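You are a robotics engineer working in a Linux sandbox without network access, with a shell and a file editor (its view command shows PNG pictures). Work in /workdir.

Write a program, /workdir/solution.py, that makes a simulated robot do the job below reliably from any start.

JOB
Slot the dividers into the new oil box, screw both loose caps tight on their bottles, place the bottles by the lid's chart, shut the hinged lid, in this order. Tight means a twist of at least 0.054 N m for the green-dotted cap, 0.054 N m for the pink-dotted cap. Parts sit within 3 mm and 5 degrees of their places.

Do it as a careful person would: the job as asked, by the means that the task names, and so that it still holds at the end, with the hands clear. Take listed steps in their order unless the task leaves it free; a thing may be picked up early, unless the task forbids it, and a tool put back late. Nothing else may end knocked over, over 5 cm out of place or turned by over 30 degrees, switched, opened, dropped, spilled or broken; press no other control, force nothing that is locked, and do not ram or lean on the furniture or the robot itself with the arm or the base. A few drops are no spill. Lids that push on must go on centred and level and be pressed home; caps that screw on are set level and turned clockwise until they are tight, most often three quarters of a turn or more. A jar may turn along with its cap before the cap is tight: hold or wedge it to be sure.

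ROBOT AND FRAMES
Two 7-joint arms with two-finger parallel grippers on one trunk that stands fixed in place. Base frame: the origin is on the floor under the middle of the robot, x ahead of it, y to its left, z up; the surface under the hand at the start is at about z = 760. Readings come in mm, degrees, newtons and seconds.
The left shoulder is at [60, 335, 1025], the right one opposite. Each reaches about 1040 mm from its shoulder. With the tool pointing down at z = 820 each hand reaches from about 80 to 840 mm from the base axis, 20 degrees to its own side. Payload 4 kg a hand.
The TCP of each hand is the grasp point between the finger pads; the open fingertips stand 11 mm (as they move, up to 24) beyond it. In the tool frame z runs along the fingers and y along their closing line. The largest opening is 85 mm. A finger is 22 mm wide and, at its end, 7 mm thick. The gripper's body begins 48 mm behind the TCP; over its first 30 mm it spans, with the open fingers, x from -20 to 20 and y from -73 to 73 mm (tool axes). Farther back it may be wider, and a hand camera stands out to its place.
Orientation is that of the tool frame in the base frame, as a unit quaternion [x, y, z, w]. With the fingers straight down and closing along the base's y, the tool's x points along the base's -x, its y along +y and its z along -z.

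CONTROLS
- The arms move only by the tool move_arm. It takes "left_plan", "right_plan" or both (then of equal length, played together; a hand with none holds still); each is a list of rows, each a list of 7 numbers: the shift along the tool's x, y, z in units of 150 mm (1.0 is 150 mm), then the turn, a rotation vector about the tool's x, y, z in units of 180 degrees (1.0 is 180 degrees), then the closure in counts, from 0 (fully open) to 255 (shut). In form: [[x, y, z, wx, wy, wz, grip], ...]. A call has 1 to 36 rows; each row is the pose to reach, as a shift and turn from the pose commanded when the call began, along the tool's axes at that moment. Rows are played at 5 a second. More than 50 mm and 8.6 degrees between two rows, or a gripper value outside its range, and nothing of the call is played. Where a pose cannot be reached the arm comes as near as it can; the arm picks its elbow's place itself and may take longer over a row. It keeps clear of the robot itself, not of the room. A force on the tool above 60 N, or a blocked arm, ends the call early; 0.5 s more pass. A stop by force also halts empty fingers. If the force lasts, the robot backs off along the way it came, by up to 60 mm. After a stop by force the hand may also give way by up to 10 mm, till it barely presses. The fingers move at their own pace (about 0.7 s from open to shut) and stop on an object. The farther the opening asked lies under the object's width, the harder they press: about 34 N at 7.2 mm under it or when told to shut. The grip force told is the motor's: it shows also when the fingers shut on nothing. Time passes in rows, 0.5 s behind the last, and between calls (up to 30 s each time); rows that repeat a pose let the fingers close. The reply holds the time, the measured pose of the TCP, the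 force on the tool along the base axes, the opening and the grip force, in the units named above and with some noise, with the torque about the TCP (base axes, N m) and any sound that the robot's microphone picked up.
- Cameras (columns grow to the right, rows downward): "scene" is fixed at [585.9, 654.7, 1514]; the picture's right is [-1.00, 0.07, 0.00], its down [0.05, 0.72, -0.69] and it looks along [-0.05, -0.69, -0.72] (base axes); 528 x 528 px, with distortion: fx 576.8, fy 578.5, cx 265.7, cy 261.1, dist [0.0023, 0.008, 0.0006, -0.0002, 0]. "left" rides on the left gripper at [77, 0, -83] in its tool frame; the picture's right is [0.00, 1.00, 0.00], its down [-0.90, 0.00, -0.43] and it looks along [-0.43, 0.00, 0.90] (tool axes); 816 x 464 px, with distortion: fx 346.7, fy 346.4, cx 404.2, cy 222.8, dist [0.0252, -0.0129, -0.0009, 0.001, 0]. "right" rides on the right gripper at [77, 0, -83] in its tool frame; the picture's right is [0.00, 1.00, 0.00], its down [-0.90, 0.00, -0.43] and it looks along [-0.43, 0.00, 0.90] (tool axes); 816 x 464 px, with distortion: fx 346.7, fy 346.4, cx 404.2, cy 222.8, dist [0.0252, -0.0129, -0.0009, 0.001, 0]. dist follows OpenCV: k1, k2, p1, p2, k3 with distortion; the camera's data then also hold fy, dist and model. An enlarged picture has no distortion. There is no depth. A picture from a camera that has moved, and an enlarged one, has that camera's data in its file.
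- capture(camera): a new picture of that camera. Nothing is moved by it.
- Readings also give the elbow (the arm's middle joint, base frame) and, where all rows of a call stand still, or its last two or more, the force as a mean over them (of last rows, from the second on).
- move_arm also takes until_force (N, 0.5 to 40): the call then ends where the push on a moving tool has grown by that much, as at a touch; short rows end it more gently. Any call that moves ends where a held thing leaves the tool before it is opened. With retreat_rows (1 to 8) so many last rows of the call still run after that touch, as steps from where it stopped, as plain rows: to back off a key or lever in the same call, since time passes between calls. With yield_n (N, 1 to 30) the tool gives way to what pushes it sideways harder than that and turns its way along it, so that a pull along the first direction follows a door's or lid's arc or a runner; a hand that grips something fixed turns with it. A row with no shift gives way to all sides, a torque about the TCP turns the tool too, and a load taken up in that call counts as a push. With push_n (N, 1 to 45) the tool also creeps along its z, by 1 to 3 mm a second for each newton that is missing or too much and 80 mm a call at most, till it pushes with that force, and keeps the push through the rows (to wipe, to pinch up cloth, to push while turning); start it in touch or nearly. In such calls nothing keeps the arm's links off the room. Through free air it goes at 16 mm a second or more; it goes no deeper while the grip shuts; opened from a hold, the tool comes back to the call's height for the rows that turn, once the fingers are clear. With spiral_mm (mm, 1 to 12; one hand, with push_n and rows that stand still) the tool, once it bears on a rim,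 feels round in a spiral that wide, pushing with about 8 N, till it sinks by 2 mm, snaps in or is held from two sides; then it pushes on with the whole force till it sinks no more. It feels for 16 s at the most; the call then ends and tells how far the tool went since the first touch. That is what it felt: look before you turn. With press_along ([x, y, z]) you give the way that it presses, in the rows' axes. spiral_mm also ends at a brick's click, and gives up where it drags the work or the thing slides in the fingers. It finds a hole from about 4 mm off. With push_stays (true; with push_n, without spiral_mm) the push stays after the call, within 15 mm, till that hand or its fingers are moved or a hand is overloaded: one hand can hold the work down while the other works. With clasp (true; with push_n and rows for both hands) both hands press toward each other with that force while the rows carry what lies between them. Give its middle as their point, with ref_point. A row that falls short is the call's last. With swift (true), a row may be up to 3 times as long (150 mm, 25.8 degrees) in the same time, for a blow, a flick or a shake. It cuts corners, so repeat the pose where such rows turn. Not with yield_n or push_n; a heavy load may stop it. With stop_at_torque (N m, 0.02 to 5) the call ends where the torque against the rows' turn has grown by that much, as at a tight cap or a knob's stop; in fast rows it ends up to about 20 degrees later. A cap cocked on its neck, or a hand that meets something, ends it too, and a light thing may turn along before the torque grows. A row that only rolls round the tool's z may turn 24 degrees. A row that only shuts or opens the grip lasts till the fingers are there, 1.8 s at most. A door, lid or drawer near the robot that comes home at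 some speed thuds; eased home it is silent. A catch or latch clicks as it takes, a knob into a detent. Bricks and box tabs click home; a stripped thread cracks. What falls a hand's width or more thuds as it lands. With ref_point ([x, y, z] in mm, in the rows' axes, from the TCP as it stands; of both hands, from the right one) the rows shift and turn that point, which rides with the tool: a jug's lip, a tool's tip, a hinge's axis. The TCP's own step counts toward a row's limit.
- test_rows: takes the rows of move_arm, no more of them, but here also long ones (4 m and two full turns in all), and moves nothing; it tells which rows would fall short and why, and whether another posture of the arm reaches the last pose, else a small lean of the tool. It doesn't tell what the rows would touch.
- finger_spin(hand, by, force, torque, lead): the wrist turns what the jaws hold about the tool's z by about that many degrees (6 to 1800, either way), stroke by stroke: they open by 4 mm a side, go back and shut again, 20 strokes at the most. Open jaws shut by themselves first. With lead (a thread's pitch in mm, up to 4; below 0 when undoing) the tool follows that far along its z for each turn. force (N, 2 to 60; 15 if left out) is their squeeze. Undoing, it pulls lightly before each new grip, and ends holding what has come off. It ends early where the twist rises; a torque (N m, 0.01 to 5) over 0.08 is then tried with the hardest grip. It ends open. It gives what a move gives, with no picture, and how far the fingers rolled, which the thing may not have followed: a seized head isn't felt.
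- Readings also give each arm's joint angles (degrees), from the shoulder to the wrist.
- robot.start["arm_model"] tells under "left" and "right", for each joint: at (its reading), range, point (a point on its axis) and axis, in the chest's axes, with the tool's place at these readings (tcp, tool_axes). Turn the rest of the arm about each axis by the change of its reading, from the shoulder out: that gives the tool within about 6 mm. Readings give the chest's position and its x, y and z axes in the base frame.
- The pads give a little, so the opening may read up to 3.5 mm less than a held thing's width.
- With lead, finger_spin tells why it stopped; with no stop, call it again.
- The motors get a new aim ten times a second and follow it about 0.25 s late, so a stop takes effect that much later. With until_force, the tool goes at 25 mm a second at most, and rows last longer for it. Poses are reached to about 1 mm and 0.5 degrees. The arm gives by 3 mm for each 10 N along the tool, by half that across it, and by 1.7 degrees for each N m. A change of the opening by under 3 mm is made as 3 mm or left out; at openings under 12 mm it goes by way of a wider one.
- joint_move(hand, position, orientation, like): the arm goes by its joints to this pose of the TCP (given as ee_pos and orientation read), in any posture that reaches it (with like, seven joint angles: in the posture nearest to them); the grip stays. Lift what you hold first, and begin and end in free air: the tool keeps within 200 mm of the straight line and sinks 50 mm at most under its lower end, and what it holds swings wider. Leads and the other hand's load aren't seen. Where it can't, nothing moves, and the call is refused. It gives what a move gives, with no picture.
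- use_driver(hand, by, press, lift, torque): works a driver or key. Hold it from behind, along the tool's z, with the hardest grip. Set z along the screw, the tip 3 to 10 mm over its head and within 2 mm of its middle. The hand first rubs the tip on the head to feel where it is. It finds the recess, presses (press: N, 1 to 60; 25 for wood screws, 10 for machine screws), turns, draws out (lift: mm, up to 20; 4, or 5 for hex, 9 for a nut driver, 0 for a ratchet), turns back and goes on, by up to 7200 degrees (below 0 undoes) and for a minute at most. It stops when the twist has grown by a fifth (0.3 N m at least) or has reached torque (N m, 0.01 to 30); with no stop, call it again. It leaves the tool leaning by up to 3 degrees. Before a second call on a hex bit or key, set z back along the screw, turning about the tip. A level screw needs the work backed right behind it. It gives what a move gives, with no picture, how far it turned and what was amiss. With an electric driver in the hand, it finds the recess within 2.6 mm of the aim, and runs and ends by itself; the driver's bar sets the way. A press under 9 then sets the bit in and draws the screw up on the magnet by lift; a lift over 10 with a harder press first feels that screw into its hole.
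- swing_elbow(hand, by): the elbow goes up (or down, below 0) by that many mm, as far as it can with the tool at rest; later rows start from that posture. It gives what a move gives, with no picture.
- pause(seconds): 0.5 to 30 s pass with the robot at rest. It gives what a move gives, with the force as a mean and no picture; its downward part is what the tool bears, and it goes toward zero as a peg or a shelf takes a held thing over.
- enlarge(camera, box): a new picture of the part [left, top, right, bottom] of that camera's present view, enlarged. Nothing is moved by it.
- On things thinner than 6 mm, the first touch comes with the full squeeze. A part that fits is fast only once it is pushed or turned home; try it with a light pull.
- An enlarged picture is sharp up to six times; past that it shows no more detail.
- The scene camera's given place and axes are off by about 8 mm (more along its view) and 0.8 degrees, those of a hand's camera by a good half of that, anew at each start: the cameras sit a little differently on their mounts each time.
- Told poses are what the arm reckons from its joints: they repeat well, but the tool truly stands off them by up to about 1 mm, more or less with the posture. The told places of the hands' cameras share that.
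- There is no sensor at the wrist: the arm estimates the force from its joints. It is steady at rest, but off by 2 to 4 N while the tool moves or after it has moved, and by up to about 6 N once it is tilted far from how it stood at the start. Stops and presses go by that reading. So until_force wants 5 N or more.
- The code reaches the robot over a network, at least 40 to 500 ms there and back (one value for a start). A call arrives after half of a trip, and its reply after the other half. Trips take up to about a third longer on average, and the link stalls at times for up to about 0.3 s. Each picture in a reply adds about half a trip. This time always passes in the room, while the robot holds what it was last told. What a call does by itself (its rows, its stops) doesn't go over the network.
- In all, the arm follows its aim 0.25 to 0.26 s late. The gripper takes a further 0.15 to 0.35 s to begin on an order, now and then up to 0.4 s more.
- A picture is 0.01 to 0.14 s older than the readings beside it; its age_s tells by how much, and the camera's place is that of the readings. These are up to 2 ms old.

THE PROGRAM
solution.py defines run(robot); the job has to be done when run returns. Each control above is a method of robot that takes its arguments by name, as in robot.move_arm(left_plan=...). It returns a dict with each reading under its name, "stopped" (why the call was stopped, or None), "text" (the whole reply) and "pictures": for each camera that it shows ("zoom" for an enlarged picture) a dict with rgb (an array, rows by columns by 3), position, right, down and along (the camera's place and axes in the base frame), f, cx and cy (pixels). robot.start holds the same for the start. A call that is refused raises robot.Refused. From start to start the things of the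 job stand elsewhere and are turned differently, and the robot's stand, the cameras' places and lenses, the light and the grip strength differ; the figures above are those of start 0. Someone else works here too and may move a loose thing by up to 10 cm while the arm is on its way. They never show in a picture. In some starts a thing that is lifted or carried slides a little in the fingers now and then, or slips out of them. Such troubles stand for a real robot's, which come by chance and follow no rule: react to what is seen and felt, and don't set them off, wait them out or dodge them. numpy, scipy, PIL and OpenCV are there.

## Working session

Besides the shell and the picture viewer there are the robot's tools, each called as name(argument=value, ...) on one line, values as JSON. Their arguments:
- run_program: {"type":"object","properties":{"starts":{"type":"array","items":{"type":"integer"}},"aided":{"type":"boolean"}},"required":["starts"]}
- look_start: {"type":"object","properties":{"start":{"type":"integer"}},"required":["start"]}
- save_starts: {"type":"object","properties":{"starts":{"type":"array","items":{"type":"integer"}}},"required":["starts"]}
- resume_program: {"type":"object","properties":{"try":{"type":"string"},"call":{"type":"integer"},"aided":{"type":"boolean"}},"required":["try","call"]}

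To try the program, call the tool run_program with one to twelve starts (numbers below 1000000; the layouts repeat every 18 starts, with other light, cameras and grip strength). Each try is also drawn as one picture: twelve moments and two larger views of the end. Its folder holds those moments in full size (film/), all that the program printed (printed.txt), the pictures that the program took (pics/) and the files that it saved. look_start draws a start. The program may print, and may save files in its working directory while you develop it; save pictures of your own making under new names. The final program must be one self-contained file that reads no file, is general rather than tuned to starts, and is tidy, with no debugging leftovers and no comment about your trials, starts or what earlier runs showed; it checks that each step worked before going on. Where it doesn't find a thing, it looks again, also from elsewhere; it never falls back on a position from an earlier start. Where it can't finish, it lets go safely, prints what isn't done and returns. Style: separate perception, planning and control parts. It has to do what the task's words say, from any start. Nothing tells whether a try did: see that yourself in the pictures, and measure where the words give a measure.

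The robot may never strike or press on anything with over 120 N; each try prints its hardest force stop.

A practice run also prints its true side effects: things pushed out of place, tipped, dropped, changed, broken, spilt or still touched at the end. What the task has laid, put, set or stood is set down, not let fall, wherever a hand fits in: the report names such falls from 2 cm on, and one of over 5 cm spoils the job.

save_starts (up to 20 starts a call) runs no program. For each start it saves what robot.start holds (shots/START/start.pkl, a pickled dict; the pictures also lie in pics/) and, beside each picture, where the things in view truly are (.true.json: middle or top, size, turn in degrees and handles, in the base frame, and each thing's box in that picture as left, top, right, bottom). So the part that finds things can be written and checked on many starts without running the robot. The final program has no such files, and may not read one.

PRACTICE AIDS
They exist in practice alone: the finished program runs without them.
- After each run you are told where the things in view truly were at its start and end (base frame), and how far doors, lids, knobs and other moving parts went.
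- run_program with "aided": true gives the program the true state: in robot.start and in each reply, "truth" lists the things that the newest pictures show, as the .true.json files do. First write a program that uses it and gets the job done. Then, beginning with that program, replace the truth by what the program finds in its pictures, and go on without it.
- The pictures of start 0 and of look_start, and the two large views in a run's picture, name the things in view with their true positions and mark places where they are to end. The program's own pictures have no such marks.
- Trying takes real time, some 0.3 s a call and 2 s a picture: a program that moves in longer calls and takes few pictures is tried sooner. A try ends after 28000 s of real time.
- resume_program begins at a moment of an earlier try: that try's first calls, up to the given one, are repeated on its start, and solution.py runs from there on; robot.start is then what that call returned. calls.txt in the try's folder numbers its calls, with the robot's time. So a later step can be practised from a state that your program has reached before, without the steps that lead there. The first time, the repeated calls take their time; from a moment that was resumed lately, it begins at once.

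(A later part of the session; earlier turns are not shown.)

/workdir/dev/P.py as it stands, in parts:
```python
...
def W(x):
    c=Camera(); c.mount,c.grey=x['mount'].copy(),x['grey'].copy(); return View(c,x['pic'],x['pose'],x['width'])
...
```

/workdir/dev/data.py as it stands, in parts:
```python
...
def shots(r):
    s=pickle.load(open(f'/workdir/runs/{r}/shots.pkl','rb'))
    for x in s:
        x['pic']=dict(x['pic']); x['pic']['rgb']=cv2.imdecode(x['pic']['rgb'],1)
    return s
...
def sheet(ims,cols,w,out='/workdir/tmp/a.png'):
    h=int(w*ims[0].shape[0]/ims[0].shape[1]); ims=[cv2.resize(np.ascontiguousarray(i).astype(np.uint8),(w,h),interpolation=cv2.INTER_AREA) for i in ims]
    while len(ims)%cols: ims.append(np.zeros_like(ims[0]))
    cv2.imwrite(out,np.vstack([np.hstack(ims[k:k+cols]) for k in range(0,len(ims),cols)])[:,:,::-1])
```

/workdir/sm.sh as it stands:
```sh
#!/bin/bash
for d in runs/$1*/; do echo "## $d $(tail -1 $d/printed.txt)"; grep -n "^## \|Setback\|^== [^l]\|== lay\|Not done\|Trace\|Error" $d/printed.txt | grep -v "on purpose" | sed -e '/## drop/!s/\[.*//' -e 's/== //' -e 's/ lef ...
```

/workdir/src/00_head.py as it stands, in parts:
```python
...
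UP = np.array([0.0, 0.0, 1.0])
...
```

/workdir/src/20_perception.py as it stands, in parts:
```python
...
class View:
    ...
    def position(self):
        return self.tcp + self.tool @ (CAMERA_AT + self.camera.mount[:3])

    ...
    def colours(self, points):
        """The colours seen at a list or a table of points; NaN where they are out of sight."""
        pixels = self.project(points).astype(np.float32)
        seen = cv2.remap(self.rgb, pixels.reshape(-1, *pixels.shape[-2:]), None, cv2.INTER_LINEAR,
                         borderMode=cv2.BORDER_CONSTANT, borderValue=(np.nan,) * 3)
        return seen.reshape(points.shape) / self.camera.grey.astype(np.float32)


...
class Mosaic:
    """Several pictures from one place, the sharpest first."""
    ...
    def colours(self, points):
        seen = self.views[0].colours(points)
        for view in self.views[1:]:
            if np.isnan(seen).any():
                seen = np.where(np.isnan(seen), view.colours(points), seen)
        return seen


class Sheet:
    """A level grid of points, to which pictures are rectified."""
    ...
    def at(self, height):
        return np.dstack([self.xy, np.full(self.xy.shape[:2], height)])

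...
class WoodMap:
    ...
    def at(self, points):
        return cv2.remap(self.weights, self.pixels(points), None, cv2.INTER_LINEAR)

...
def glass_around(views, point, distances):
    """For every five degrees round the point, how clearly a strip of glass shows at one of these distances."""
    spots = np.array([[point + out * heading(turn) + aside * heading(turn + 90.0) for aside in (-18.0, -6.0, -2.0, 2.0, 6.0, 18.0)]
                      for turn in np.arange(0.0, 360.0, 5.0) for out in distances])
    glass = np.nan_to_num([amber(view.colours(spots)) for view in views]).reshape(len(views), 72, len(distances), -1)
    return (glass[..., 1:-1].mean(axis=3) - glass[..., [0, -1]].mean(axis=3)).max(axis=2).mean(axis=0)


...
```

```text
                                                                                                                                                                                                                                                                                                                                                                                                                                                                                                                                                                                                                                                                                                                                                                                                                                                                                                                                                                                                                                                                                                                                                                                                                                                                                                                                                                                                                                                                                                                                                                                                                                                                                                               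                                                                                                                                                                                                                                                                                                                                                                                                                                                                                                                                                                                                                                                                                                                                                                                                                                                                 
END t 923.4 cpu 33

start 607: the program ran to its end; ended at 1072 s after 632 calls; force stops 0; side effects: none; picture: runs/033_start607/film.png
truly, at the start (base frame, mm): long divider middle [660.0, -215.0, 785.0], turned -90.0 degrees; short divider middle [560.0, -215.0, 785.0], turned -90.0 degrees; long divider middle [610.0, -215.0, 785.0], turned -90.0 degrees; short divider middle [510.0, -215.0, 785.0], turned -90.0 degrees; patchouli oil bottle middle [607.0, 139.0, 799.0], turned -15.0 degrees; lime oil bottle middle [485.0, 31.0, 797.0], turned -56.0 degrees; clove oil bottle middle [660.0, 105.0, 799.0], turned -91.0 degrees; jasmine oil bottle middle [647.0, 222.0, 799.0], turned -171.0 degrees; chamomile oil bottle middle [600.0, 217.0, 799.0], turned -67.0 degrees; rose oil bottle middle [469.0, 128.0, 797.0], turned -46.0 degrees; pepper oil bottle middle [612.0, 76.0, 799.0], turned 131.0 degrees; mandarin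 oil bottle middle [514.0, 219.0, 799.0], turned -160.0 degrees; juniper oil bottle middle [660.0, 159.0, 799.0], turned -69.0 degrees; green-dotted cap middle [435.0, 34.0, 769.0], turned 133.0 degrees; pink-dotted cap middle [449.0, 186.0, 778.0], turned -140.0 degrees; hinged lid middle [703.0, -20.0, 868.0], turned to 108.0 degrees (shut 0.0, open 108.0)
truly, at the end (base frame, mm): long divider middle [590.0, -2.0, 790.0], turned 0.0 degrees; short divider middle [610.0, -21.0, 790.0], turned -90.0 degrees; long divider middle [590.0, -39.0, 790.0], turned 0.0 degrees; short divider middle [571.0, -21.0, 790.0], turned -90.0 degrees; patchouli oil bottle middle [631.0, 17.0, 804.0], turned 60.0 degrees; lime oil bottle middle [630.0, -20.0, 802.0], turned -121.0 degrees; clove oil bottle middle [630.0, -57.0, 804.0], turned -136.0 degrees; jasmine oil bottle middle [590.0, 17.0, 804.0], turned 156.0 degrees; chamomile oil bottle middle [590.0, -19.0, 804.0], turned -97.0 degrees; rose oil bottle middle [590.0, -57.0, 802.0], turned -147.0 degrees; pepper oil bottle middle [551.0, 18.0, 804.0], turned 176.0 degrees; mandarin oil bottle middle [551.0, -20.0, 804.0], turned 170.0 degrees; juniper oil bottle middle [551.0, -57.0, 804.0], turned -99.0 degrees; green-dotted cap middle [630.0, -20.0, 825.0], turned 40.0 degrees; pink-dotted cap middle [590.0, -57.0, 825.0], turned 174.0 degrees; hinged lid middle [590.0, -20.0, 840.0], turned to -0.0 degrees (shut 0.0, open 108.0)
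truly, parts that move: hinged lid turns from 0 (shut) to 108 (open) degrees: 108 at the start, -0 to 108 on the way, -0 at the end
                                                                                                                                                                                                                                                                                                                                                                                                                                                                                                                                                                                                                                                                                                                                                                                                                                                                                                                                                                                                                                                                                                                                                                                                                                                                                                                                                                                                                                                                                                                                                                                                                                                                                                                                                                                                                                                                                                                                                                                                                                                                                                                                                                                                                                                                                                                                                            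                                                                                                                                                                                                                   
END t 1071.8 cpu 44
```

```bash
cd /workdir && ./sm.sh 033 12; cat fn.sh
```

```text
## runs/033_start198/ END t 1614.2 cpu 56
 D122 D122 D113 D113 screw_on cap#3 run_down b3 tighten b3
   !342 Setback  the thing slipped out of the fingers -> tighten b3 up cap#None relocate cap#None up cap#None relocate cap#None screw_on cap#7 run_down b7 tighten b7 P#2 P#7
   !713 Setback  the thing met something before it was down -> P#7 P#6 P#3 P#0 P#8 P#5 up b4 relocate b4 P#4 up b1 relocate b1 P#1 swing_lid
## runs/033_start503/ END t 1247.7 cpu 39
 D122 D122 D113 D113 screw_on cap#3 run_down b3 tighten b3 up cap#None relocate cap#None screw_on cap#7 run_down b7 tighten b7 P#7 P#2 P#6 P#8 P#3 P#0 P#4 P#5 up b1 relocate b1 P#1 swing_lid
## runs/033_start508/ END t 986.9 cpu 46
 D122 D122 D113 D113 screw_on cap#3 run_down b3 tighten b3 screw_on cap#7 run_down b7 tighten b7 P#7 P#2 P#6 P#3 P#0 P#8 P#4 P#1 up b5 relocate b5 P#5 swing_lid
## runs/033_start509/ END t 1086.5 cpu 54
 D122 D122 D113 D113 up cap#None relocate cap#None up cap#None relocate cap#None screw_on cap#3 run_down b3 tighten b3 screw_on cap#7 run_down b7 tighten b7 P#7 P#6 P#2 P#3 P#8 P#0 P#4 P#1 up b5 relocate b5 P#5 swing_lid
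## runs/033_start600/ END t 2165.8 cpu 720
 D122 D122
   !152 Setback  the thing slipped out of the fingers -> D113 D113 screw_on cap#3 run_down b3 tighten b3
   !369 Setback  the thing slipped out of the fingers -> screw_on cap#7 run_down b7 tighten b7 up b3 relocate b3 P#2
   !708 Setback  not all bottles and caps are in sight -> P#6
   !815 Setback  not all bottles and caps are in sight ->
   !868 Setback  not all bottles and caps are in sight ->
   !921 Setback  not all bottles and caps are in sight -> P#7
   !1016 Setback  not all bottles and caps are in sight ->
   !1070 Setback  not all bottles and caps are in sight ->
   !1124 Setback  not all bottles and caps are in sight ->
   !1177 Setback  not all bottles and caps are in sight ->
   !1232 Setback  not all bottles and caps are in sight ->
## runs/033_start601/ END t 1345.8 cpu 80
 D122 D122 D113 D113 screw_on cap#3 run_down b3 tighten b3 screw_on cap#7 run_down b7 tighten b7 P#6 P#7 P#2 P#3 P#0 P#8 P#1 P#5 P#4 swing_lid
## runs/033_start602/ END t 1120.2 cpu 49
 D122 D122 D113 D113 up cap#None relocate cap#None up cap#None relocate cap#None screw_on cap#3 run_down b3 tighten b3 screw_on cap#7 run_down b7 tighten b7 P#7 P#6 P#2 P#3 P#8 P#0 P#4 P#1 P#5 swing_lid
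## runs/033_start603/ END t 1141.8 cpu 51
 D122 D122 D113 D113 screw_on cap#3 run_down b3 tighten b3 up cap#None relocate cap#None up cap#None relocate cap#None screw_on cap#7 run_down b7 tighten b7 P#2 P#7 P#6 P#0 P#3 P#8 P#4 up b5 relocate b5 P#5 up b1 relocate b1 P#1 swing_lid
## runs/033_start604/ END t 965.9 cpu 39
 D122 D122 D113 D113 screw_on cap#3 run_down b3 tighten b3 screw_on cap#7 run_down b7 tighten b7 P#7 P#2 P#6 P#3 P#0 P#8 P#4 P#1 P#5 swing_lid
## runs/033_start605/ END t 1228.0 cpu 39
 D122 D122 D113 D113 screw_on cap#3 run_down b3 tighten b3 screw_on cap#7 run_down b7 tighten b7 P#7 P#2 P#6 P#3 P#8 P#0 P#5 P#1 P#4 P#2 swing_lid
## runs/033_start606/ END t 923.4 cpu 33
 D122 D122 D113 D113 screw_on cap#3 run_down b3 tighten b3 screw_on cap#7 run_down b7 tighten b7 P#7 P#6 P#2 P#3 P#0 P#8 P#4 P#5 P#1 swing_lid
## runs/033_start607/ END t 1071.8 cpu 44
 D122 D122 D113 D113 screw_on cap#3 run_down b3 tighten b3 screw_on cap#7 run_down b7 tighten b7 P#7 P#2 P#6 P#3 P#8 P#0 P#4 P#1 P#5 swing_lid
f () 
{ 
    sed -n "$2p" runs/$1/printed.txt | sed -e 's/; the commanded pose.*//' -e 's/stopped in //' -e 's/the force on the tool changed by as much as was asked/TOUCH/' -e "s/{'until_force': \([0-9]*\).0}/u\1/" -e 's/ J \[[^]]*\]//' | cut -c1-${3:-170};
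    echo
}
```

View /workdir/runs/033_start600/film.png

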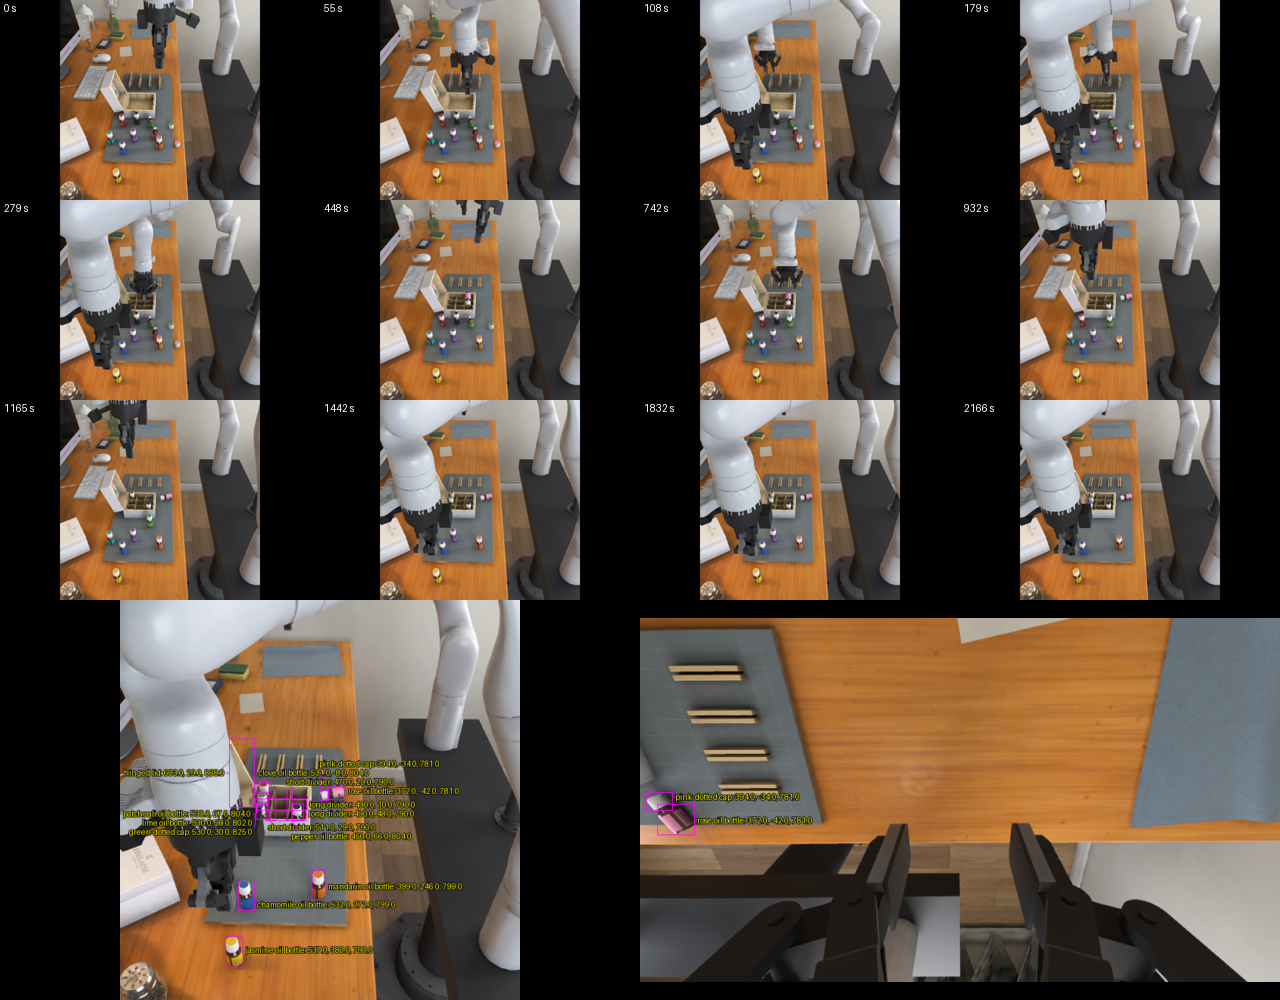

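```bash
cd /workdir && . ./fn.sh; f 033_start600 352,395 200; grep -n "name_items\|find_stray\|Setback\|^== " runs/033_start600/printed.txt | sed -n '20,75p' | cut -c1-420
```

```text
  l 253 move 33  [480.9, -66.7, 896.3] 90 0 -0 F [-1.3, -0.6, -2.6] w 20.0 20 t 407.7 
      HELD l rose oil bottle [0.6, -0.0, 39.3] tilt 1
      TRUE rose oil bottle [481.0, -66.0, 857.0] -61.0 1
      TRUE pink-dotted cap [481.0, -66.0, 880.0] -118.0 1
  r 254 move 8  [481.5, -79.5, 847.2] 90 85 -0 F [-0.4, -1.8, -3.5] w 45.2 0 t 409.9 
  r 255 move 1  [481.2, -79.9, 847.2] 90 85 0 F [-0.5, -2.0, -4.0] w 24.9 20 t 411.2 
      HELD r rose oil bottle [10.0, -0.2, 13.1] tilt 0
  l 256 fing 0 {'hand': 'left', 'by': 360.0, 'force': 25.0, 'torque': 0.1, 'lead': 3.3} [481.4, -65.8, 896.1] 79 0 -0 F [-1.4, -1.0, -1.5] w 31.3 0 t 423.0 ['fingers rolled: 12.0', 'strokes: 2', 'stop
      TRUE pink-dotted cap [481.0, -66.0, 879.0] -133.0 0
  l 257 move 2  [481.0, -67.1, 896.5] 90 0 -0 F [-0.6, 0.0, -2.3] w 31.3 0 t 424.1 
  l 258 move 1  [480.9, -67.1, 897.2] 90 0 -0 F [0.3, -0.2, -2.1] w 20.0 20 t 425.3 
      HELD l rose oil bottle [1.0, -0.0, 41.2] tilt 0
  r 259 move 1  [481.1, -79.9, 847.0] 90 85 0 F [-0.4, -1.0, -2.8] w 45.2 0 t 426.6 
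  r 260 move 3  [481.3, -195.7, 857.2] 90 85 0 F [-0.7, -2.1, -3.7] w 45.2 0 t 428.6 
  l 261 move 33  [465.9, -6.1, 901.8] 66 -0 0 F [-0.9, 1.8, -0.8] w 0.0 16 t 430.7 ['row 8 (left hand): the held thing left the tool
      TRUE rose oil bottle [456.0, 16.0, 817.0] 151.0 115
      TRUE pink-dotted cap [454.0, 37.0, 808.0] -169.0 115
Setback: the thing slipped out of the fingers
== let_go left
  l 262 move 2  [465.7, -5.7, 971.9] 66 -0 0 F [-0.4, 1.9, -3.1] w 0.0 16 t 431.8 
  l 263 move 13  [500.2, 459.7, 1049.4] -0 0 -0 F [1.1, 0.6, -2.4] w 0.0 15 t 435.1 
== let_go right
  r 264 move 2  [481.5, -226.2, 900.2] 90 84 -0 F [0.0, -2.2, -3.2] w 45.2 0 t 436.1 
  r 265 swin 0 {'hand': 'right', 'by': 193.29400325996335} [481.1, -225.3, 900.0] 90 85 0 F [-0.4, -1.2, -3.2] w 45.2 0 t 439.2 
  r 266 move 20  [499.5, -459.6, 1050.5] 0 -0 -0 F [0.0, -0.2, 0.5] w 45.2 0 t 444.1 
  l 267 move 13  [405.3, 70.8, 1139.5] -0 13 9 F [-0.2, 1.9, -1.0] w 0.0 16 t 448.1 
  shot 53 survey_items
=> fit_box box[490.0, 29.6]@0.05 0.0s
=> locate_box box[490.0, 29.6]@0.05 0.0s
  shot 54 survey_items
  shot 55 survey_items
  l 274 move 7  [499.1, 303.7, 1161.4] 0 -2 -7 F [-0.9, 1.0, -0.5] w 0.0 16 t 455.5 
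  shot 56 survey_items
=> fit_box box[490.2, 29.7]@0.04 0.0s
=> locate_box box[490.2, 29.7]@0.04 0.0s
  shot 57 survey_items
  shot 58 survey_items
=> find_items 9 0.4s
=> name_items [bottle#0[586.9, 227.7, 769.0] bottle#1[399.2, 245.9, 769.0] bottle#2[496.8, 121.9, 769.0] bottle#4[531.9, 271.6, 769.0] bottle#5[536.6, 378.9, 760.0] bottle#6[555.9, 135.8, 769.0] bottl
  l 281 move 13  [380.3, 140.0, 1140.3] 90 13 -5 F [-1.4, 1.0, -2.0] w 0.0 16 t 463.8 
  shot 59 survey_items
=> fit_box box[489.7, 30.5]@-0.01 0.0s
=> locate_box box[489.7, 30.5]@-0.01 0.0s
  shot 60 survey_items

408:== screw_on left cap#7[352.5, 141.1, 769.0] open#7[439.1, 138.9, 769.0] [352.45, 141.13, 795.5, -30.0, 0.0, 0.0]
440:== run_down left bottle#7[439.3, 139.1, 769.0]
471:=> name_items [bottle#0[586.9, 227.4, 769.0] bottle#1[399.4, 245.6, 769.0] bottle#2[497.2, 121.7, 769.0] bottle#4[532.1, 271.3, 769.0] bottle#5[536.5, 378.8, 760.0] bottle#6[556.0, 135.7, 769.0] bottle#7[442.0, 136.6, 769.0] bottle#8[500.2, 212.6, 769.0]] 0.0s
479:=> name_items [bottle#0[586.9, 227.5, 769.0] bottle#1[399.4, 245.7, 769.0] bottle#2[497.1, 121.8, 769.0] bottle#4[532.1, 271.4, 769.0] bottle#5[536.5, 378.8, 760.0] bottle#6[556.0, 135.7, 769.0] bottle#7[442.0, 136.6, 769.0] bottle#8[500.1, 212.6, 769.0]] 0.0s
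487:=> name_items [bottle#0[586.8, 227.4, 769.0] bottle#1[399.4, 245.6, 769.0] bottle#2[497.1, 121.7, 769.0] bottle#4[532.1, 271.3, 769.0] bottle#5[536.6, 378.7, 760.0] bottle#6[556.0, 135.7, 769.0] bottle#7[442.0, 136.6, 769.0] bottle#8[500.1, 212.6, 769.0]] 0.0s
488:=> find_stray_bottle bottle#None[455.8, -8.8, 831.6] ax91 tilt120 5.8s
489:== tighten bottle#7[442.0, 136.6, 769.0] [441.98, 136.56, 837.0, -30.0, 0.0, 0.0]
546:=> name_items [bottle#0[586.9, 227.3, 769.0] bottle#1[399.4, 245.5, 769.0] bottle#2[497.0, 121.7, 769.0] bottle#4[532.2, 271.2, 769.0] bottle#5[536.6, 378.6, 760.0] bottle#6[555.9, 135.5, 769.0] bottle#7[442.2, 136.1, 769.0] bottle#8[500.1, 212.5, 769.0]] 0.0s
554:=> name_items [bottle#0[586.9, 227.5, 769.0] bottle#1[399.4, 245.7, 769.0] bottle#2[497.1, 121.8, 769.0] bottle#4[532.2, 271.4, 769.0] bottle#5[536.6, 378.6, 760.0] bottle#6[556.0, 135.7, 769.0] bottle#7[442.1, 136.2, 769.0] bottle#8[500.1, 212.7, 769.0]] 0.0s
562:=> name_items [bottle#0[586.9, 227.5, 769.0] bottle#1[399.4, 245.7, 769.0] bottle#2[497.0, 121.8, 769.0] bottle#4[532.2, 271.4, 769.0] bottle#5[536.6, 378.7, 760.0] bottle#6[556.0, 135.7, 769.0] bottle#7[442.1, 136.2, 769.0] bottle#8[500.1, 212.7, 769.0]] 0.0s
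563:=> find_stray_bottle bottle#None[454.9, -8.5, 832.6] ax91 tilt119 6.1s
578:=> name_items [bottle#0[587.0, 227.2, 769.0] bottle#1[399.6, 245.5, 769.0] bottle#2[497.2, 121.6, 769.0] bottle#4[532.2, 271.3, 769.0] bottle#5[536.8, 378.7, 760.0] bottle#6[556.2, 135.6, 769.0] bottle#7[442.3, 136.0, 769.0] bottle#8[500.2, 212.4, 769.0]] 0.0s
586:=> name_items [bottle#0[586.9, 227.5, 769.0] bottle#1[399.4, 245.7, 769.0] bottle#2[497.1, 121.8, 769.0] bottle#4[532.1, 271.5, 769.0] bottle#5[536.8, 378.7, 760.0] bottle#6[556.1, 135.8, 769.0] bottle#7[442.2, 136.2, 769.0] bottle#8[500.1, 212.6, 769.0]] 0.0s
594:=> name_items [bottle#0[587.0, 227.5, 769.0] bottle#1[399.5, 245.7, 769.0] bottle#2[497.2, 121.8, 769.0] bottle#4[532.2, 271.5, 769.0] bottle#5[536.9, 378.8, 760.0] bottle#6[556.1, 135.8, 769.0] bottle#7[442.2, 136.2, 769.0] bottle#8[500.2, 212.6, 769.0]] 0.0s
595:=> find_stray_bottle bottle#None[455.1, -8.7, 832.3] ax91 tilt119 8.1s
596:== stand_up bottle#3[455.1, -8.7, 832.3] ax91 tilt119
597:== relocate left bottle#3[455.1, -8.7, 832.3] ax91 tilt119 [454.93, 7.02, 842.23, 90.59, 0.0, 0.0] [351.91, -48.71, 797.81, 19.63, 29.39, 0.0] 25.0
633:=> name_items [bottle#0[587.1, 227.5, 769.0] bottle#1[399.7, 245.6, 769.0] bottle#2[497.3, 121.7, 769.0] bottle#3[442.6, -16.4, 781.5] ax-161 bottle#4[532.2, 271.4, 769.0] bottle#5[536.8, 378.7, 760.0] bottle#6[556.2, 135.8, 769.0] bottle#7[442.4, 136.2, 769.0] bottle#8[500.3, 212.6, 769.0]] 0.0s
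634:== put_in_cell left bottle#2[497.3, 121.7, 769.0] [497.35, 121.66, 837.0, -75.0, 0.0, 0.0] [451.0, 66.21, 842.0, -30.0, 0.0, 0.0]
670:=> name_items [bottle#0[587.1, 227.5, 769.0] bottle#1[399.6, 245.6, 769.0] bottle#2[450.5, 66.2, 774.0] bottle#4[532.1, 271.4, 769.0] bottle#5[536.8, 378.9, 760.0] bottle#6[556.1, 135.8, 769.0] bottle#7[442.3, 136.2, 769.0] bottle#8[500.2, 212.5, 769.0] cap#None[385.0, -36.5, 779.5] ax16] 0.0s
678:=> name_items [bottle#0[587.1, 227.7, 769.0] bottle#1[399.6, 245.7, 769.0] bottle#2[450.5, 66.3, 774.0] bottle#4[532.3, 271.5, 769.0] bottle#5[536.8, 378.9, 760.0] bottle#6[556.1, 135.9, 769.0] bottle#7[442.3, 136.4, 769.0] bottle#8[500.3, 212.7, 769.0] cap#None[385.0, -36.5, 779.5] ax16] 0.0s
686:=> name_items [bottle#0[587.0, 227.5, 769.0] bottle#1[399.5, 245.7, 769.0] bottle#2[450.4, 66.2, 774.0] bottle#4[532.2, 271.4, 769.0] bottle#5[536.7, 378.7, 760.0] bottle#6[556.1, 135.8, 769.0] bottle#7[442.2, 136.3, 769.0] bottle#8[500.1, 212.6, 769.0] cap#None[385.4, -36.9, 779.5] ax20] 0.0s
687:=> find_stray_bottle None 8.4s
695:=> name_items [bottle#0[587.0, 227.5, 769.0] bottle#1[399.5, 245.7, 769.0] bottle#2[450.5, 66.2, 774.0] bottle#4[532.2, 271.4, 769.0] bottle#6[556.1, 135.8, 769.0] bottle#7[442.3, 136.2, 769.0] bottle#8[500.2, 212.6, 769.0] cap#None[536.7, 373.3, 760.0] cap#None[385.3, -36.4, 779.5] ax18] 0.0s
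696:=> find_stray_bottle None 12.5s
697:=> find_stray_bottle bottle#None[536.7, 379.4, 761.1] 10.8s
705:=> name_items [bottle#0[587.0, 227.5, 769.0] bottle#1[399.4, 245.6, 769.0] bottle#2[450.5, 66.2, 774.0] bottle#4[532.2, 271.4, 769.0] bottle#6[556.0, 135.8, 769.0] bottle#7[442.2, 136.2, 769.0] bottle#8[500.2, 212.6, 769.0] cap#None[536.7, 373.3, 760.0] cap#None[385.0, -36.3, 779.5] ax16] 0.0s
706:=> find_stray_bottle None 14.0s
707:=> find_stray_bottle bottle#None[536.5, 379.7, 761.6] 13.1s
708:Setback: not all bottles and caps are in sight
709:== let_go left
711:== let_go right
725:=> name_items [bottle#0[586.8, 227.5, 769.0] bottle#1[399.5, 245.5, 769.0] bottle#2[450.5, 66.2, 774.0] bottle#4[532.1, 271.5, 769.0] bottle#5[536.6, 379.0, 760.0] bottle#6[556.0, 135.8, 769.0] bottle#7[442.2, 136.2, 769.0] bottle#8[500.1, 212.5, 769.0] cap#None[384.8, -36.4, 779.5] ax16] 0.0s
733:=> name_items [bottle#0[586.8, 227.6, 769.0] bottle#2[450.3, 66.3, 774.0] bottle#4[532.0, 271.5, 769.0] bottle#5[536.6, 379.0, 760.0] bottle#6[555.9, 135.9, 769.0] bottle#7[442.2, 136.3, 769.0] bottle#8[500.0, 212.7, 769.0] cap#None[404.7, 250.5, 769.0] cap#None[384.8, -36.4, 779.5] ax16] 0.0s
741:=> name_items [bottle#0[586.8, 227.5, 769.0] bottle#2[450.3, 66.2, 774.0] bottle#3[345.3, -51.0, 781.5] ax20 bottle#4[531.9, 271.4, 769.0] bottle#5[536.6, 378.8, 760.0] bottle#6[555.9, 135.8, 769.0] bottle#7[442.1, 136.2, 769.0] bottle#8[500.0, 212.6, 769.0] cap#None[404.7, 250.5, 769.0]] 0.0s
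742:=> find_stray_bottle bottle#None[399.2, 246.7, 769.1] 7.8s
743:== put_in_cell left bottle#6[555.9, 135.8, 769.0] [548.0, 135.83, 839.39, 0.0, 26.0, 0.0] [524.2, -1.52, 844.39, -45.0, 26.0, 0.0]
779:=> name_items [bottle#0[587.0, 227.5, 769.0] bottle#1[399.4, 245.7, 769.0] bottle#2[450.5, 66.3, 774.0] bottle#4[532.3, 271.5, 769.0] bottle#5[536.8, 379.0, 760.0] bottle#6[530.6, -7.3, 774.0] bottle#7[442.2, 136.3, 769.0] bottle#8[500.2, 212.7, 769.0] cap#None[384.9, -36.4, 779.5] ax16] 0.0s
787:=> name_items [bottle#0[587.0, 227.5, 769.0] bottle#1[399.4, 245.7, 769.0] bottle#2[450.4, 66.3, 774.0] bottle#4[532.2, 271.5, 769.0] bottle#5[536.8, 379.0, 760.0] bottle#6[530.5, -7.2, 774.0] bottle#7[442.2, 136.3, 769.0] bottle#8[500.1, 212.7, 769.0] cap#None[384.9, -36.4, 779.5] ax16] 0.0s
795:=> name_items [bottle#0[587.0, 227.5, 769.0] bottle#1[399.5, 245.7, 769.0] bottle#2[450.4, 66.2, 774.0] bottle#4[532.2, 271.5, 769.0] bottle#5[536.8, 378.9, 760.0] bottle#6[530.5, -7.4, 774.0] bottle#7[442.1, 136.2, 769.0] bottle#8[500.2, 212.6, 769.0] cap#None[385.4, -36.9, 779.5] ax20] 0.0s
796:=> find_stray_bottle None 7.1s
804:=> name_items [bottle#0[587.0, 227.5, 769.0] bottle#1[399.5, 245.7, 769.0] bottle#2[450.4, 66.3, 774.0] bottle#4[532.2, 271.5, 769.0] bottle#5[536.8, 378.9, 760.0] bottle#6[530.6, -7.4, 774.0] bottle#7[442.1, 136.3, 769.0] bottle#8[500.2, 212.6, 769.0] cap#None[385.4, -37.0, 779.5] ax20] 0.0s
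805:=> find_stray_bottle None 12.7s
813:=> name_items [bottle#0[587.0, 227.5, 769.0] bottle#1[399.5, 245.7, 769.0] bottle#2[450.5, 66.3, 774.0] bottle#4[532.2, 271.5, 769.0] bottle#5[536.8, 378.9, 760.0] bottle#6[530.6, -7.4, 774.0] bottle#7[442.2, 136.3, 769.0] bottle#8[500.2, 212.7, 769.0] cap#None[385.4, -37.0, 779.5] ax20] 0.0s
814:=> find_stray_bottle None 16.7s
815:Setback: not all bottles and caps are in sight
816:== let_go left
818:== let_go right
832:=> name_items [bottle#0[587.1, 227.3, 769.0] bottle#1[399.6, 245.5, 769.0] bottle#2[450.5, 66.1, 774.0] bottle#4[532.3, 271.3, 769.0] bottle#5[536.8, 378.7, 760.0] bottle#6[530.5, -7.6, 774.0] bottle#7[442.3, 136.2, 769.0] bottle#8[500.3, 212.5, 769.0] cap#None[385.3, -37.0, 779.5] ax20] 0.0s
840:=> name_items [bottle#0[587.1, 227.4, 769.0] bottle#1[399.7, 245.6, 769.0] bottle#2[450.5, 66.1, 774.0] bottle#4[532.3, 271.4, 769.0] bottle#5[536.8, 378.7, 760.0] bottle#6[530.6, -7.4, 774.0] bottle#7[442.3, 136.2, 769.0] bottle#8[500.3, 212.5, 769.0] cap#None[385.3, -37.0, 779.5] ax20] 0.0s
848:=> name_items [bottle#0[587.1, 227.4, 769.0] bottle#1[399.7, 245.5, 769.0] bottle#2[450.5, 66.1, 774.0] bottle#4[532.3, 271.3, 769.0] bottle#5[536.8, 378.6, 760.0] bottle#6[530.7, -7.4, 774.0] bottle#7[442.4, 136.2, 769.0] bottle#8[500.3, 212.5, 769.0] cap#None[385.8, -37.1, 779.5] ax21] 0.0s
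849:=> find_stray_bottle None 6.1s
857:=> name_items [bottle#0[587.2, 227.4, 769.0] bottle#1[399.7, 245.6, 769.0] bottle#2[450.6, 66.2, 774.0] bottle#4[532.3, 271.3, 769.0] bottle#5[536.9, 378.8, 760.0] bottle#6[530.7, -7.4, 774.0] bottle#7[442.4, 136.2, 769.0] bottle#8[500.4, 212.6, 769.0] cap#None[385.6, -37.1, 779.5] ax20] 0.0s
858:=> find_stray_bottle None 10.2s
866:=> name_items [bottle#0[587.2, 227.5, 769.0] bottle#1[399.7, 245.6, 769.0] bottle#2[450.6, 66.2, 774.0] bottle#4[532.3, 271.3, 769.0] bottle#5[536.8, 378.7, 760.0] bottle#6[530.7, -7.4, 774.0] bottle#7[442.4, 136.2, 769.0] bottle#8[500.4, 212.6, 769.0] cap#None[385.4, -36.8, 779.5] ax18] 0.0s
867:=> find_stray_bottle None 15.1s
```

```bash
cd /workdir && . ./fn.sh; f 033_start600 596,634 170; cat dev/data.py dev/P.py; cat dev/t_ly.py; cat dev/t_items2.py
```

```text
== stand_up bottle#3[455.1, -8.7, 832.3] ax91 tilt119
== relocate left bottle#3[455.1, -8.7, 832.3] ax91 tilt119 [454.93, 7.02, 842.23, 90.59, 0.0, 0.0] [351.91, -48.71, 797.81, 19.63, 29.39, 0.0] 25.0
  l 436 move 20  [455.1, 7.4, 887.4] 90 0 0 F [-2.2, 1.4, -0.6] w 36.8 0 t 742.1 
  l 437 move 1  [454.5, 7.0, 864.0] 90 0 0 F [-1.0, 1.0, -0.9] w 36.8 0 t 743.0 
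  l 438 move 5 u6 [455.1, 6.5, 841.7] 90 0 0 F [-1.8, 2.0, -1.5] w 36.8 0 t 744.7 
  l 439 move 1  [454.8, 6.7, 841.5] 90 -0 0 F [-1.6, 2.9, -1.8] w 24.4 20 t 746.1 
      HELD l rose oil bottle [10.4, 0.3, 24.5] tilt 114
  l 440 move 1  [455.2, 6.8, 851.5] 90 -0 0 F [-0.7, 2.2, -0.6] w 24.4 20 t 747.0 
      HELD l rose oil bottle [10.3, -0.1, 24.5] tilt 114
      TRUE rose oil bottle [455.0, 17.0, 827.0] 149.0 114
      TRUE pink-dotted cap [455.0, 38.0, 817.0] -173.0 114
  l 441 move 15  [352.0, -48.3, 810.5] 19 29 0 F [-0.2, 2.5, -1.7] w 24.4 19 t 750.7 
      HELD l rose oil bottle [10.5, -0.1, 24.8] tilt 85
      TRUE rose oil bottle [372.0, -41.0, 794.0] 118.0 85
      TRUE pink-dotted cap [393.0, -34.0, 796.0] 109.0 85
  l 442 move 4 u6 [351.8, -48.5, 799.8] 20 29 0 F [-1.2, 1.1, -0.6] w 24.4 20 t 752.4 ["row 4 (left hand): TOUCH
      HELD l rose oil bottle [10.8, 0.7, 24.1] tilt 85
      TRUE rose oil bottle [372.0, -42.0, 784.0] 117.0 85
      TRUE pink-dotted cap [393.0, -34.0, 786.0] 109.0 85
  l 443 move 1  [351.8, -48.5, 799.8] 20 29 0 F [-1.1, 1.1, -1.3] w 36.8 0 t 753.7 
      TRUE rose oil bottle [372.0, -42.0, 781.0] 110.0 90
      TRUE pink-dotted cap [394.0, -34.0, 781.0] 110.0 90
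  l 444 move 2  [339.7, -53.0, 846.9] 20 29 0 F [-0.1, 2.2, -0.6] w 36.8 0 t 754.9 
  l 445 move 18  [500.1, 460.3, 1049.4] -0 0 0 F [1.1, 0.1, 0.1] w 36.8 0 t 760.0 
  l 446 move 13  [404.6, 72.3, 1142.7] 0 12 8 F [-0.6, 0.0, -1.6] w 0.0 16 t 764.0 
  shot 105 survey_items
=> fit_box box[490.3, 29.3]@0.01 0.0s
=> locate_box box[490.3, 29.3]@0.01 0.0s
  shot 106 survey_items
  shot 107 survey_items
  l 453 move 7  [498.4, 302.2, 1159.6] 0 -2 -8 F [-0.1, 1.7, -0.5] w 0.0 16 t 771.5 
  shot 108 survey_items
=> fit_box box[490.6, 29.6]@0.03 0.0s
=> locate_box box[490.6, 29.6]@0.03 0.0s
  shot 109 survey_items
  shot 110 survey_items
=> find_items 9 0.2s
=> name_items [bottle#0[587.1, 227.5, 769.0] bottle#1[399.7, 245.6, 769.0] bottle#2[497.3, 121.7, 769.0] bottle#3[442.6, -16.4, 781.5] ax-161 bottle#4[532.2, 271.4, 769.0
== put_in_cell left bottle#2[497.3, 121.7, 769.0] [497.35, 121.66, 837.0, -75.0, 0.0, 0.0] [451.0, 66.21, 842.0, -30.0, 0.0, 0.0]

import pickle,cv2,numpy as np,glob,os
def shots(r):
    s=pickle.load(open(f'/workdir/runs/{r}/shots.pkl','rb'))
    for x in s:
        x['pic']=dict(x['pic']); x['pic']['rgb']=cv2.imdecode(x['pic']['rgb'],1)
    return s
def runs(*pre): return [p.split('/')[-2] for p in sorted(glob.glob('/workdir/runs/*/shots.pkl')) if not pre or p.split('/')[-2][:3] in pre]
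def sheet(ims,cols,w,out='/workdir/tmp/a.png'):
    h=int(w*ims[0].shape[0]/ims[0].shape[1]); ims=[cv2.resize(np.ascontiguousarray(i).astype(np.uint8),(w,h),interpolation=cv2.INTER_AREA) for i in ims]
    while len(ims)%cols: ims.append(np.zeros_like(ims[0]))
    cv2.imwrite(out,np.vstack([np.hstack(ims[k:k+cols]) for k in range(0,len(ims),cols)])[:,:,::-1])
import sys; sys.path.insert(0,'/workdir/dev')
from data import *
import time,warnings
for f in ('00_head','20_perception','30_planning'): exec(compile(open(f'/workdir/src/{f}.py').read(),f,'exec'))
np.set_printoptions(precision=2,suppress=True,linewidth=200)
def V(cam,x): return View(cam[x['hand']],x['pic'],x['pose'],x['width'])
def tbox(x):
    t=[t for t in x['truth'] if t['name']=='hinged lid']
    return Box(np.array(t[0]['pivot'][:2])-[66.5,0],0.) if t else None
def W(x):
    c=Camera(); c.mount,c.grey=x['mount'].copy(),x['grey'].copy(); return View(c,x['pic'],x['pose'],x['width'])
def world_of(x): return World(Box(*x['box']),Mat(**x['mat']))
def mosaics(s,i,n=2): return [Mosaic([W(s[i+3*k+1]),W(s[i+3*k+2]),W(s[i+3*k])]) for k in range(n)]
from P import *
D=pickle.load(open('/workdir/tmp/ly.pkl','rb')); rng=np.random.default_rng(0); E=[]; bad=[]; ims=[]
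for x in D:
    x['pic']=dict(x['pic']); x['pic']['rgb']=cv2.imdecode(x['pic']['rgb'],1); v=W(x); t=x['t']; kind='cap' if 'dotted' in t['name'] else 'bottle'
    c=np.array(t['centre'],float)+[0,-1,0]; c[2]=(MAT_Z if c[2]>776 else TABLE_Z)+(10.5 if kind=='cap' else 12.5); a=t['yaw']+90
    if kind=='bottle' and (x['target']-c)@heading(a)<0: a+=180
    g=Item(kind,c-HEIGHT[kind]/2*heading(a),heading(a)); n=rng.normal(0,1.5,3)*[1,1,0]; gs=lying_item(kind,g.top-8.5*g.axis+n,a+rng.normal(0,6 if x['tag']=='tell_ends' else 3))
    f=read_ends(v,gs) if x['tag']=='tell_ends' else fit_item([v],gs,7.)
    if f is None: bad.append((x['run'],x['i'])); ims.append(x['pic']['rgb']); continue
    d=(f.top-8.5*f.axis)-(g.top-8.5*g.axis); E.append((x['tag']=='tell_ends',kind=='cap',d@g.axis,d@heading(a+90),wrap(2*(azimuth(f.axis)-a))/2))
    if abs(E[-1][2])>3.5 or abs(E[-1][4])>12: print(x['run'],x['i'],x['tag'],np.round(E[-1][2:],1)); ims.append(x['pic']['rgb'])
E=np.array(E); print(len(D),'none',len(bad),collections.Counter(b[0] for b in bad) if (collections:=__import__('collections')) else 0)
for k in ((1,1),(0,1),(0,0)):
    e=E[(E[:,0]==k[0])&(E[:,1]==k[1]),2:]; print(k,len(e),'rms',np.sqrt((e**2).mean(0)),'max',np.abs(e).max(0))
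if ims: sheet(ims[::max(1,len(ims)//12)][:12],4,360)
from t_cal import *
import P
def evaluate(r,verbose=False,recalibrate=True,limit=99):
    s=shots(r); idx=[k for k,x in enumerate(s) if x['tag']=='survey_items' and x['target'] is None]
    if not idx: return
    c=recal(s,'left')[0] if recalibrate else None
    V_=(lambda x:View(c,x['pic'],x['pose'],x['width'])) if c else W
    x=[x for x in s if x['tag']=='look_at_chart'][-1]; chart=read_chart(V_(x),Box(*x['box']))
    groups=[]
    for k in idx:
        if groups and groups[-1][-1]==k-3 and norm(s[k]['pose'][:3]-s[groups[-1][0]]['pose'][:3])>25: groups[-1].append(k)
        else: groups.append([k])
    bad=0;errs=[]
    for g in groups[:limit]:
        if len(g)<2: continue
        w=world_of(s[g[1]+1]); w.box=locate_box(V_(s[g[1]]),w.box) or w.box
        ms=[Mosaic([V_(s[k+1]),V_(s[k+2]),V_(s[k])]) for k in g]; sg=[sightings_of_items(m,w) for m in ms]
        for n in sorted({2,len(g)}):
            t=time.time(); items=find_items(ms[:n],sg[:n]); name_items(items,chart); res=judge(items,titems(*s[g[0]:g[0]+3*n])); errs.append(res[1]); res=([e for e in res[0] if not e.startswith('yaw') or 12<abs(eval(e.split()[-1].replace('/','-(')+')'))%180<168],res[1])
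            if res[0] or verbose: print(r,g[0],n,[len(q) for q in sg[:n]],*res,'%.1f'%(time.time()-t))
    print(r,len(groups),'groups; max spread',max(errs))
if __name__=='__main__':
    for r in runs(*sys.argv[1:]): evaluate(r,recalibrate=r[:3]<'019')
```

```bash
cd /workdir/dev && cat > /tmp/a1.py <<'E'
from P import *
s=shots('033_start600')
idx=[k for k,x in enumerate(s) if x['tag']=='survey_items' and x['target'] is None and k>=105][:9]
print(idx)
ims=[]
pt=np.array([385.,-37,790])
for k in idx:
    m=Mosaic([W(s[k+1]),W(s[k+2]),W(s[k])])
    sh=Sheet(pt[:2]-80,pt[:2]+80,0.5)
    im=np.nan_to_num(m.colours(sh.at(791.)))*m.camera.grey
    ims.append(np.clip(im[::-1,::-1],0,255))
    p=np.array([394.,-34,769])
    sho,foot=(glass_around([m], p + 22.0 * UP, np.arange(*span, 1.5)) for span in ((12.0, 19.0), (45.0, 56.0)))
    print(k,m.position.round(),sho[38:43],foot[38:43], np.minimum(sho,foot).argmax()*5,np.minimum(sho,foot).max())
sheet(ims,3,400)
E
PYTHONPATH=.:$PYTHONPATH python /tmp/a1.py
```

```text
[105, 108, 113, 116, 119, 122, 125, 128, 131]
105 [ 464.   60. 1238.] [1.   1.   0.95 1.   0.76] [0.44 0.32 0.25 0.02 0.  ] 20 0.6221408
108 [ 580.  313. 1237.] [0.91 0.98 0.95 0.8  0.73] [0.21 0.19 0.11 0.16 0.06] 20 0.38527
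113 [ 462.   58. 1238.] [1.   0.95 0.94 1.   0.9 ] [0.41 0.43 0.07 0.03 0.02] 15 0.46046597
116 [ 542.  313. 1238.] [0.99 1.   0.98 0.85 0.74] [0.25 0.29 0.26 0.27 0.18] 20 0.3682875
119 [ 375.  199. 1238.] [0. 0. 0. 0. 0.] [0. 0. 0. 0. 0.] 0 0.0
122 [ 402.  -59. 1237.] [0.99 0.9  0.87 0.97 0.99] [0.25 0.39 0.48 0.48 0.32] 205 0.48310202
125 [ 518.  459. 1237.] [0.96 0.98 0.97 0.76 0.69] [0.36 0.25 0.13 0.2  0.06] 180 0.4900857
128 [ 561.  201. 1238.] [0.98 0.99 1.   0.96 0.77] [0.33 0.28 0.22 0.22 0.16] 15 0.4275807
131 [ 461.   60. 1239.] [1.   0.98 1.   1.   0.94] [0.5  0.47 0.31 0.07 0.07] 20 0.6603236
```

View /workdir/tmp/a.png

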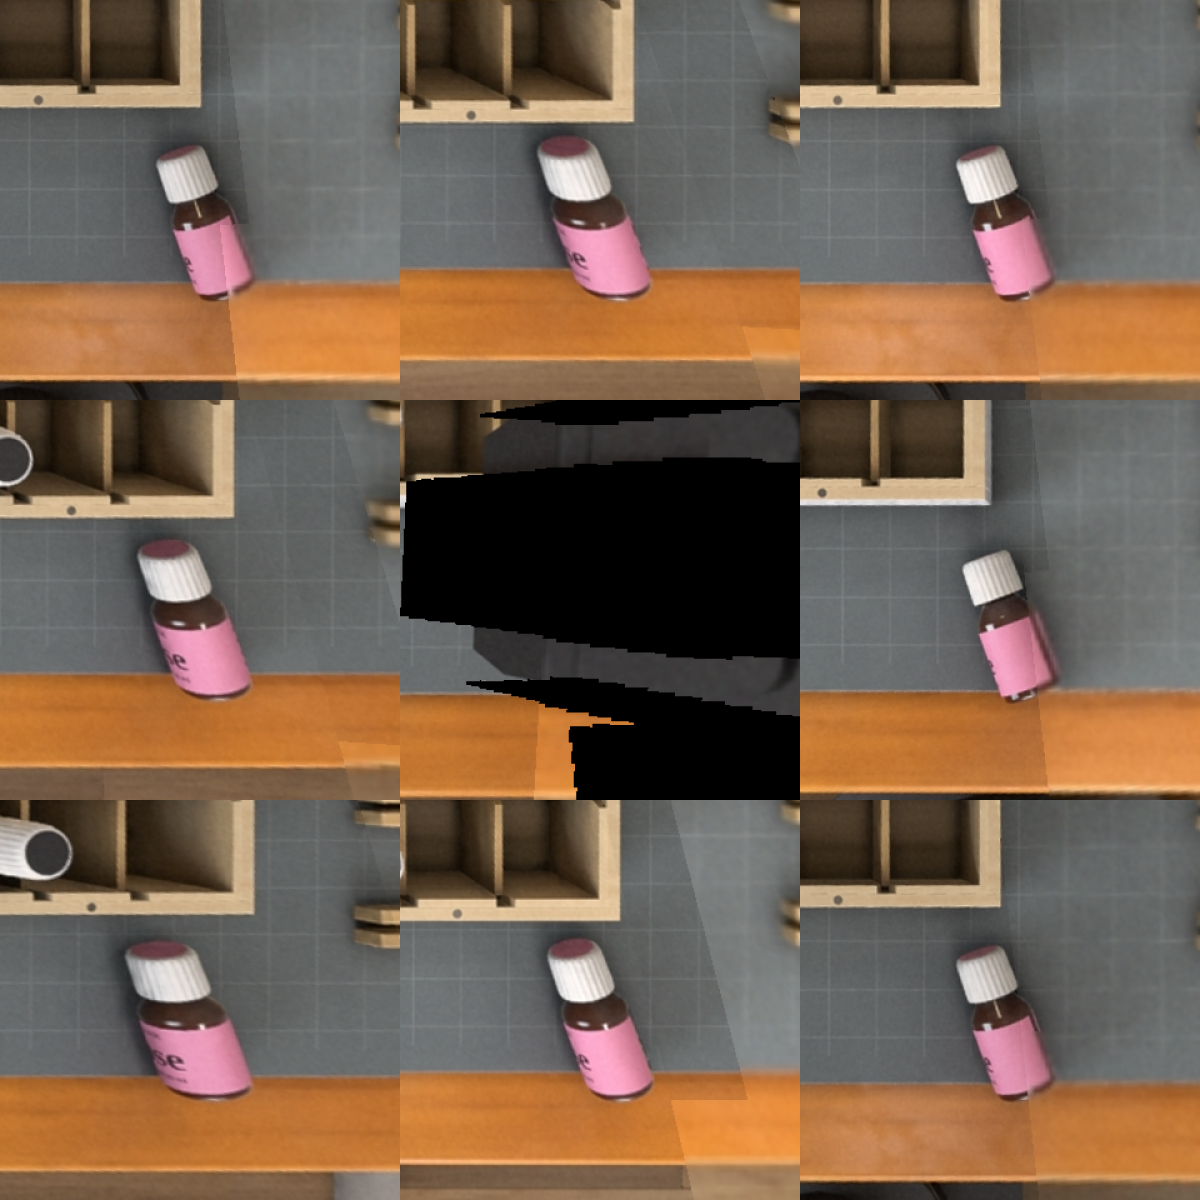

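```bash
cd /workdir/dev && cat t_cal.py | head -60; ls /workdir/tmp/*.pkl; du -sh /workdir/runs; df -h /workdir | tail -1; ls /workdir/runs | cut -c1-3 | uniq -c | tr '\n' ' '
```

```text
from t_items import *
import P
def recal(s,hand,sel=None):
    xs=[x for x in s if x['tag']=='calibrate' and x['hand']==hand][:6]
    if len(xs)<4: return None
    later=[x for x in s if x['hand']==hand and x['tag'] not in('calibrate','find_box')]
    c=Camera(); c.grey=later[0]['grey'] if later else None
    if c.grey is None: return None
    vs=[View(c,x['pic'],x['pose'],x['width']) for x in xs]
    b=fit_box(vs,Box(*xs[0]['box']),True); return c,b,vs
def close_bias(s,hand,c):
    out=[]
    for x in s:
        if x['hand']!=hand: continue
        v=View(c,x['pic'],x['pose'],x['width']); A=axes(x['pose'])
        if x['tag']=='look_closely' and abs(x['pose'][4])<5:
            T=[t for t in titems(x) if not t[2] and norm((t[1]-x['target'])[:2])<8]
            if T:
                k,cc=T[0][:2]; g=MAT_Z if cc[2]-HEIGHT[k]/2>765 else TABLE_Z
                it=Item(k,np.r_[cc[:2],g],UP); f=fit_item([v],it,6.)
                if f: out.append([*((f.base-it.base)@A)[:2],x['pose'][3]])
        if x['tag']=='take_divider':
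            t=min([t for t in x['truth'] if 'divider' in t['name']],key=lambda t:norm(np.array(t['centre'])-x['pose'][:3]))
            d=Divider(np.r_[t['centre'][:2],801.],t['yaw'],max(t['size'])); f=fit_divider([v],[d],5.)
            if f: out.append([*((f.top-d.top)@A)[:2],x['pose'][3]])
    return np.array(out)
if __name__=='__main__':
  print([t for t in shots('018_start0')[1]['truth'] if 'lid' in t['name']])
  for r in runs('017','018'):
    s=shots(r)[:140]
    if r=='017_start207': continue
    for hand in ('right','left'):
        row=[]
        for half in ((66,61.5),):
            P.BOX_HALF[:]=half; q=recal(s,hand)
            if not q: continue
            b=close_bias(s,hand,q[0]); row.append("%s %s %s"%(q[0].mount.round(1),(q[1].centre-tbox(s[2]).centre).round(1),(b[:,:2].mean(0).round(1),len(b)) if len(b) else ''))
        print(r[-6:],hand[0],*row)
/workdir/tmp/cal.pkl
/workdir/tmp/ly.pkl
/workdir/tmp/shots.pkl
15G	/workdir/runs
/dev/vda        252G   16G   66G  20% /
      1 002       1 003       1 004       1 005       1 006       1 007       1 008       1 009       1 010       1 011       3 012       1 013       6 014       4 015       3 016       6 017       2 018       2 019       2 020      10 021       4 022       2 023       2 024       5 025       3 026       6 027       6 028       4 029       6 030       7 031      12 032      12 033 
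```

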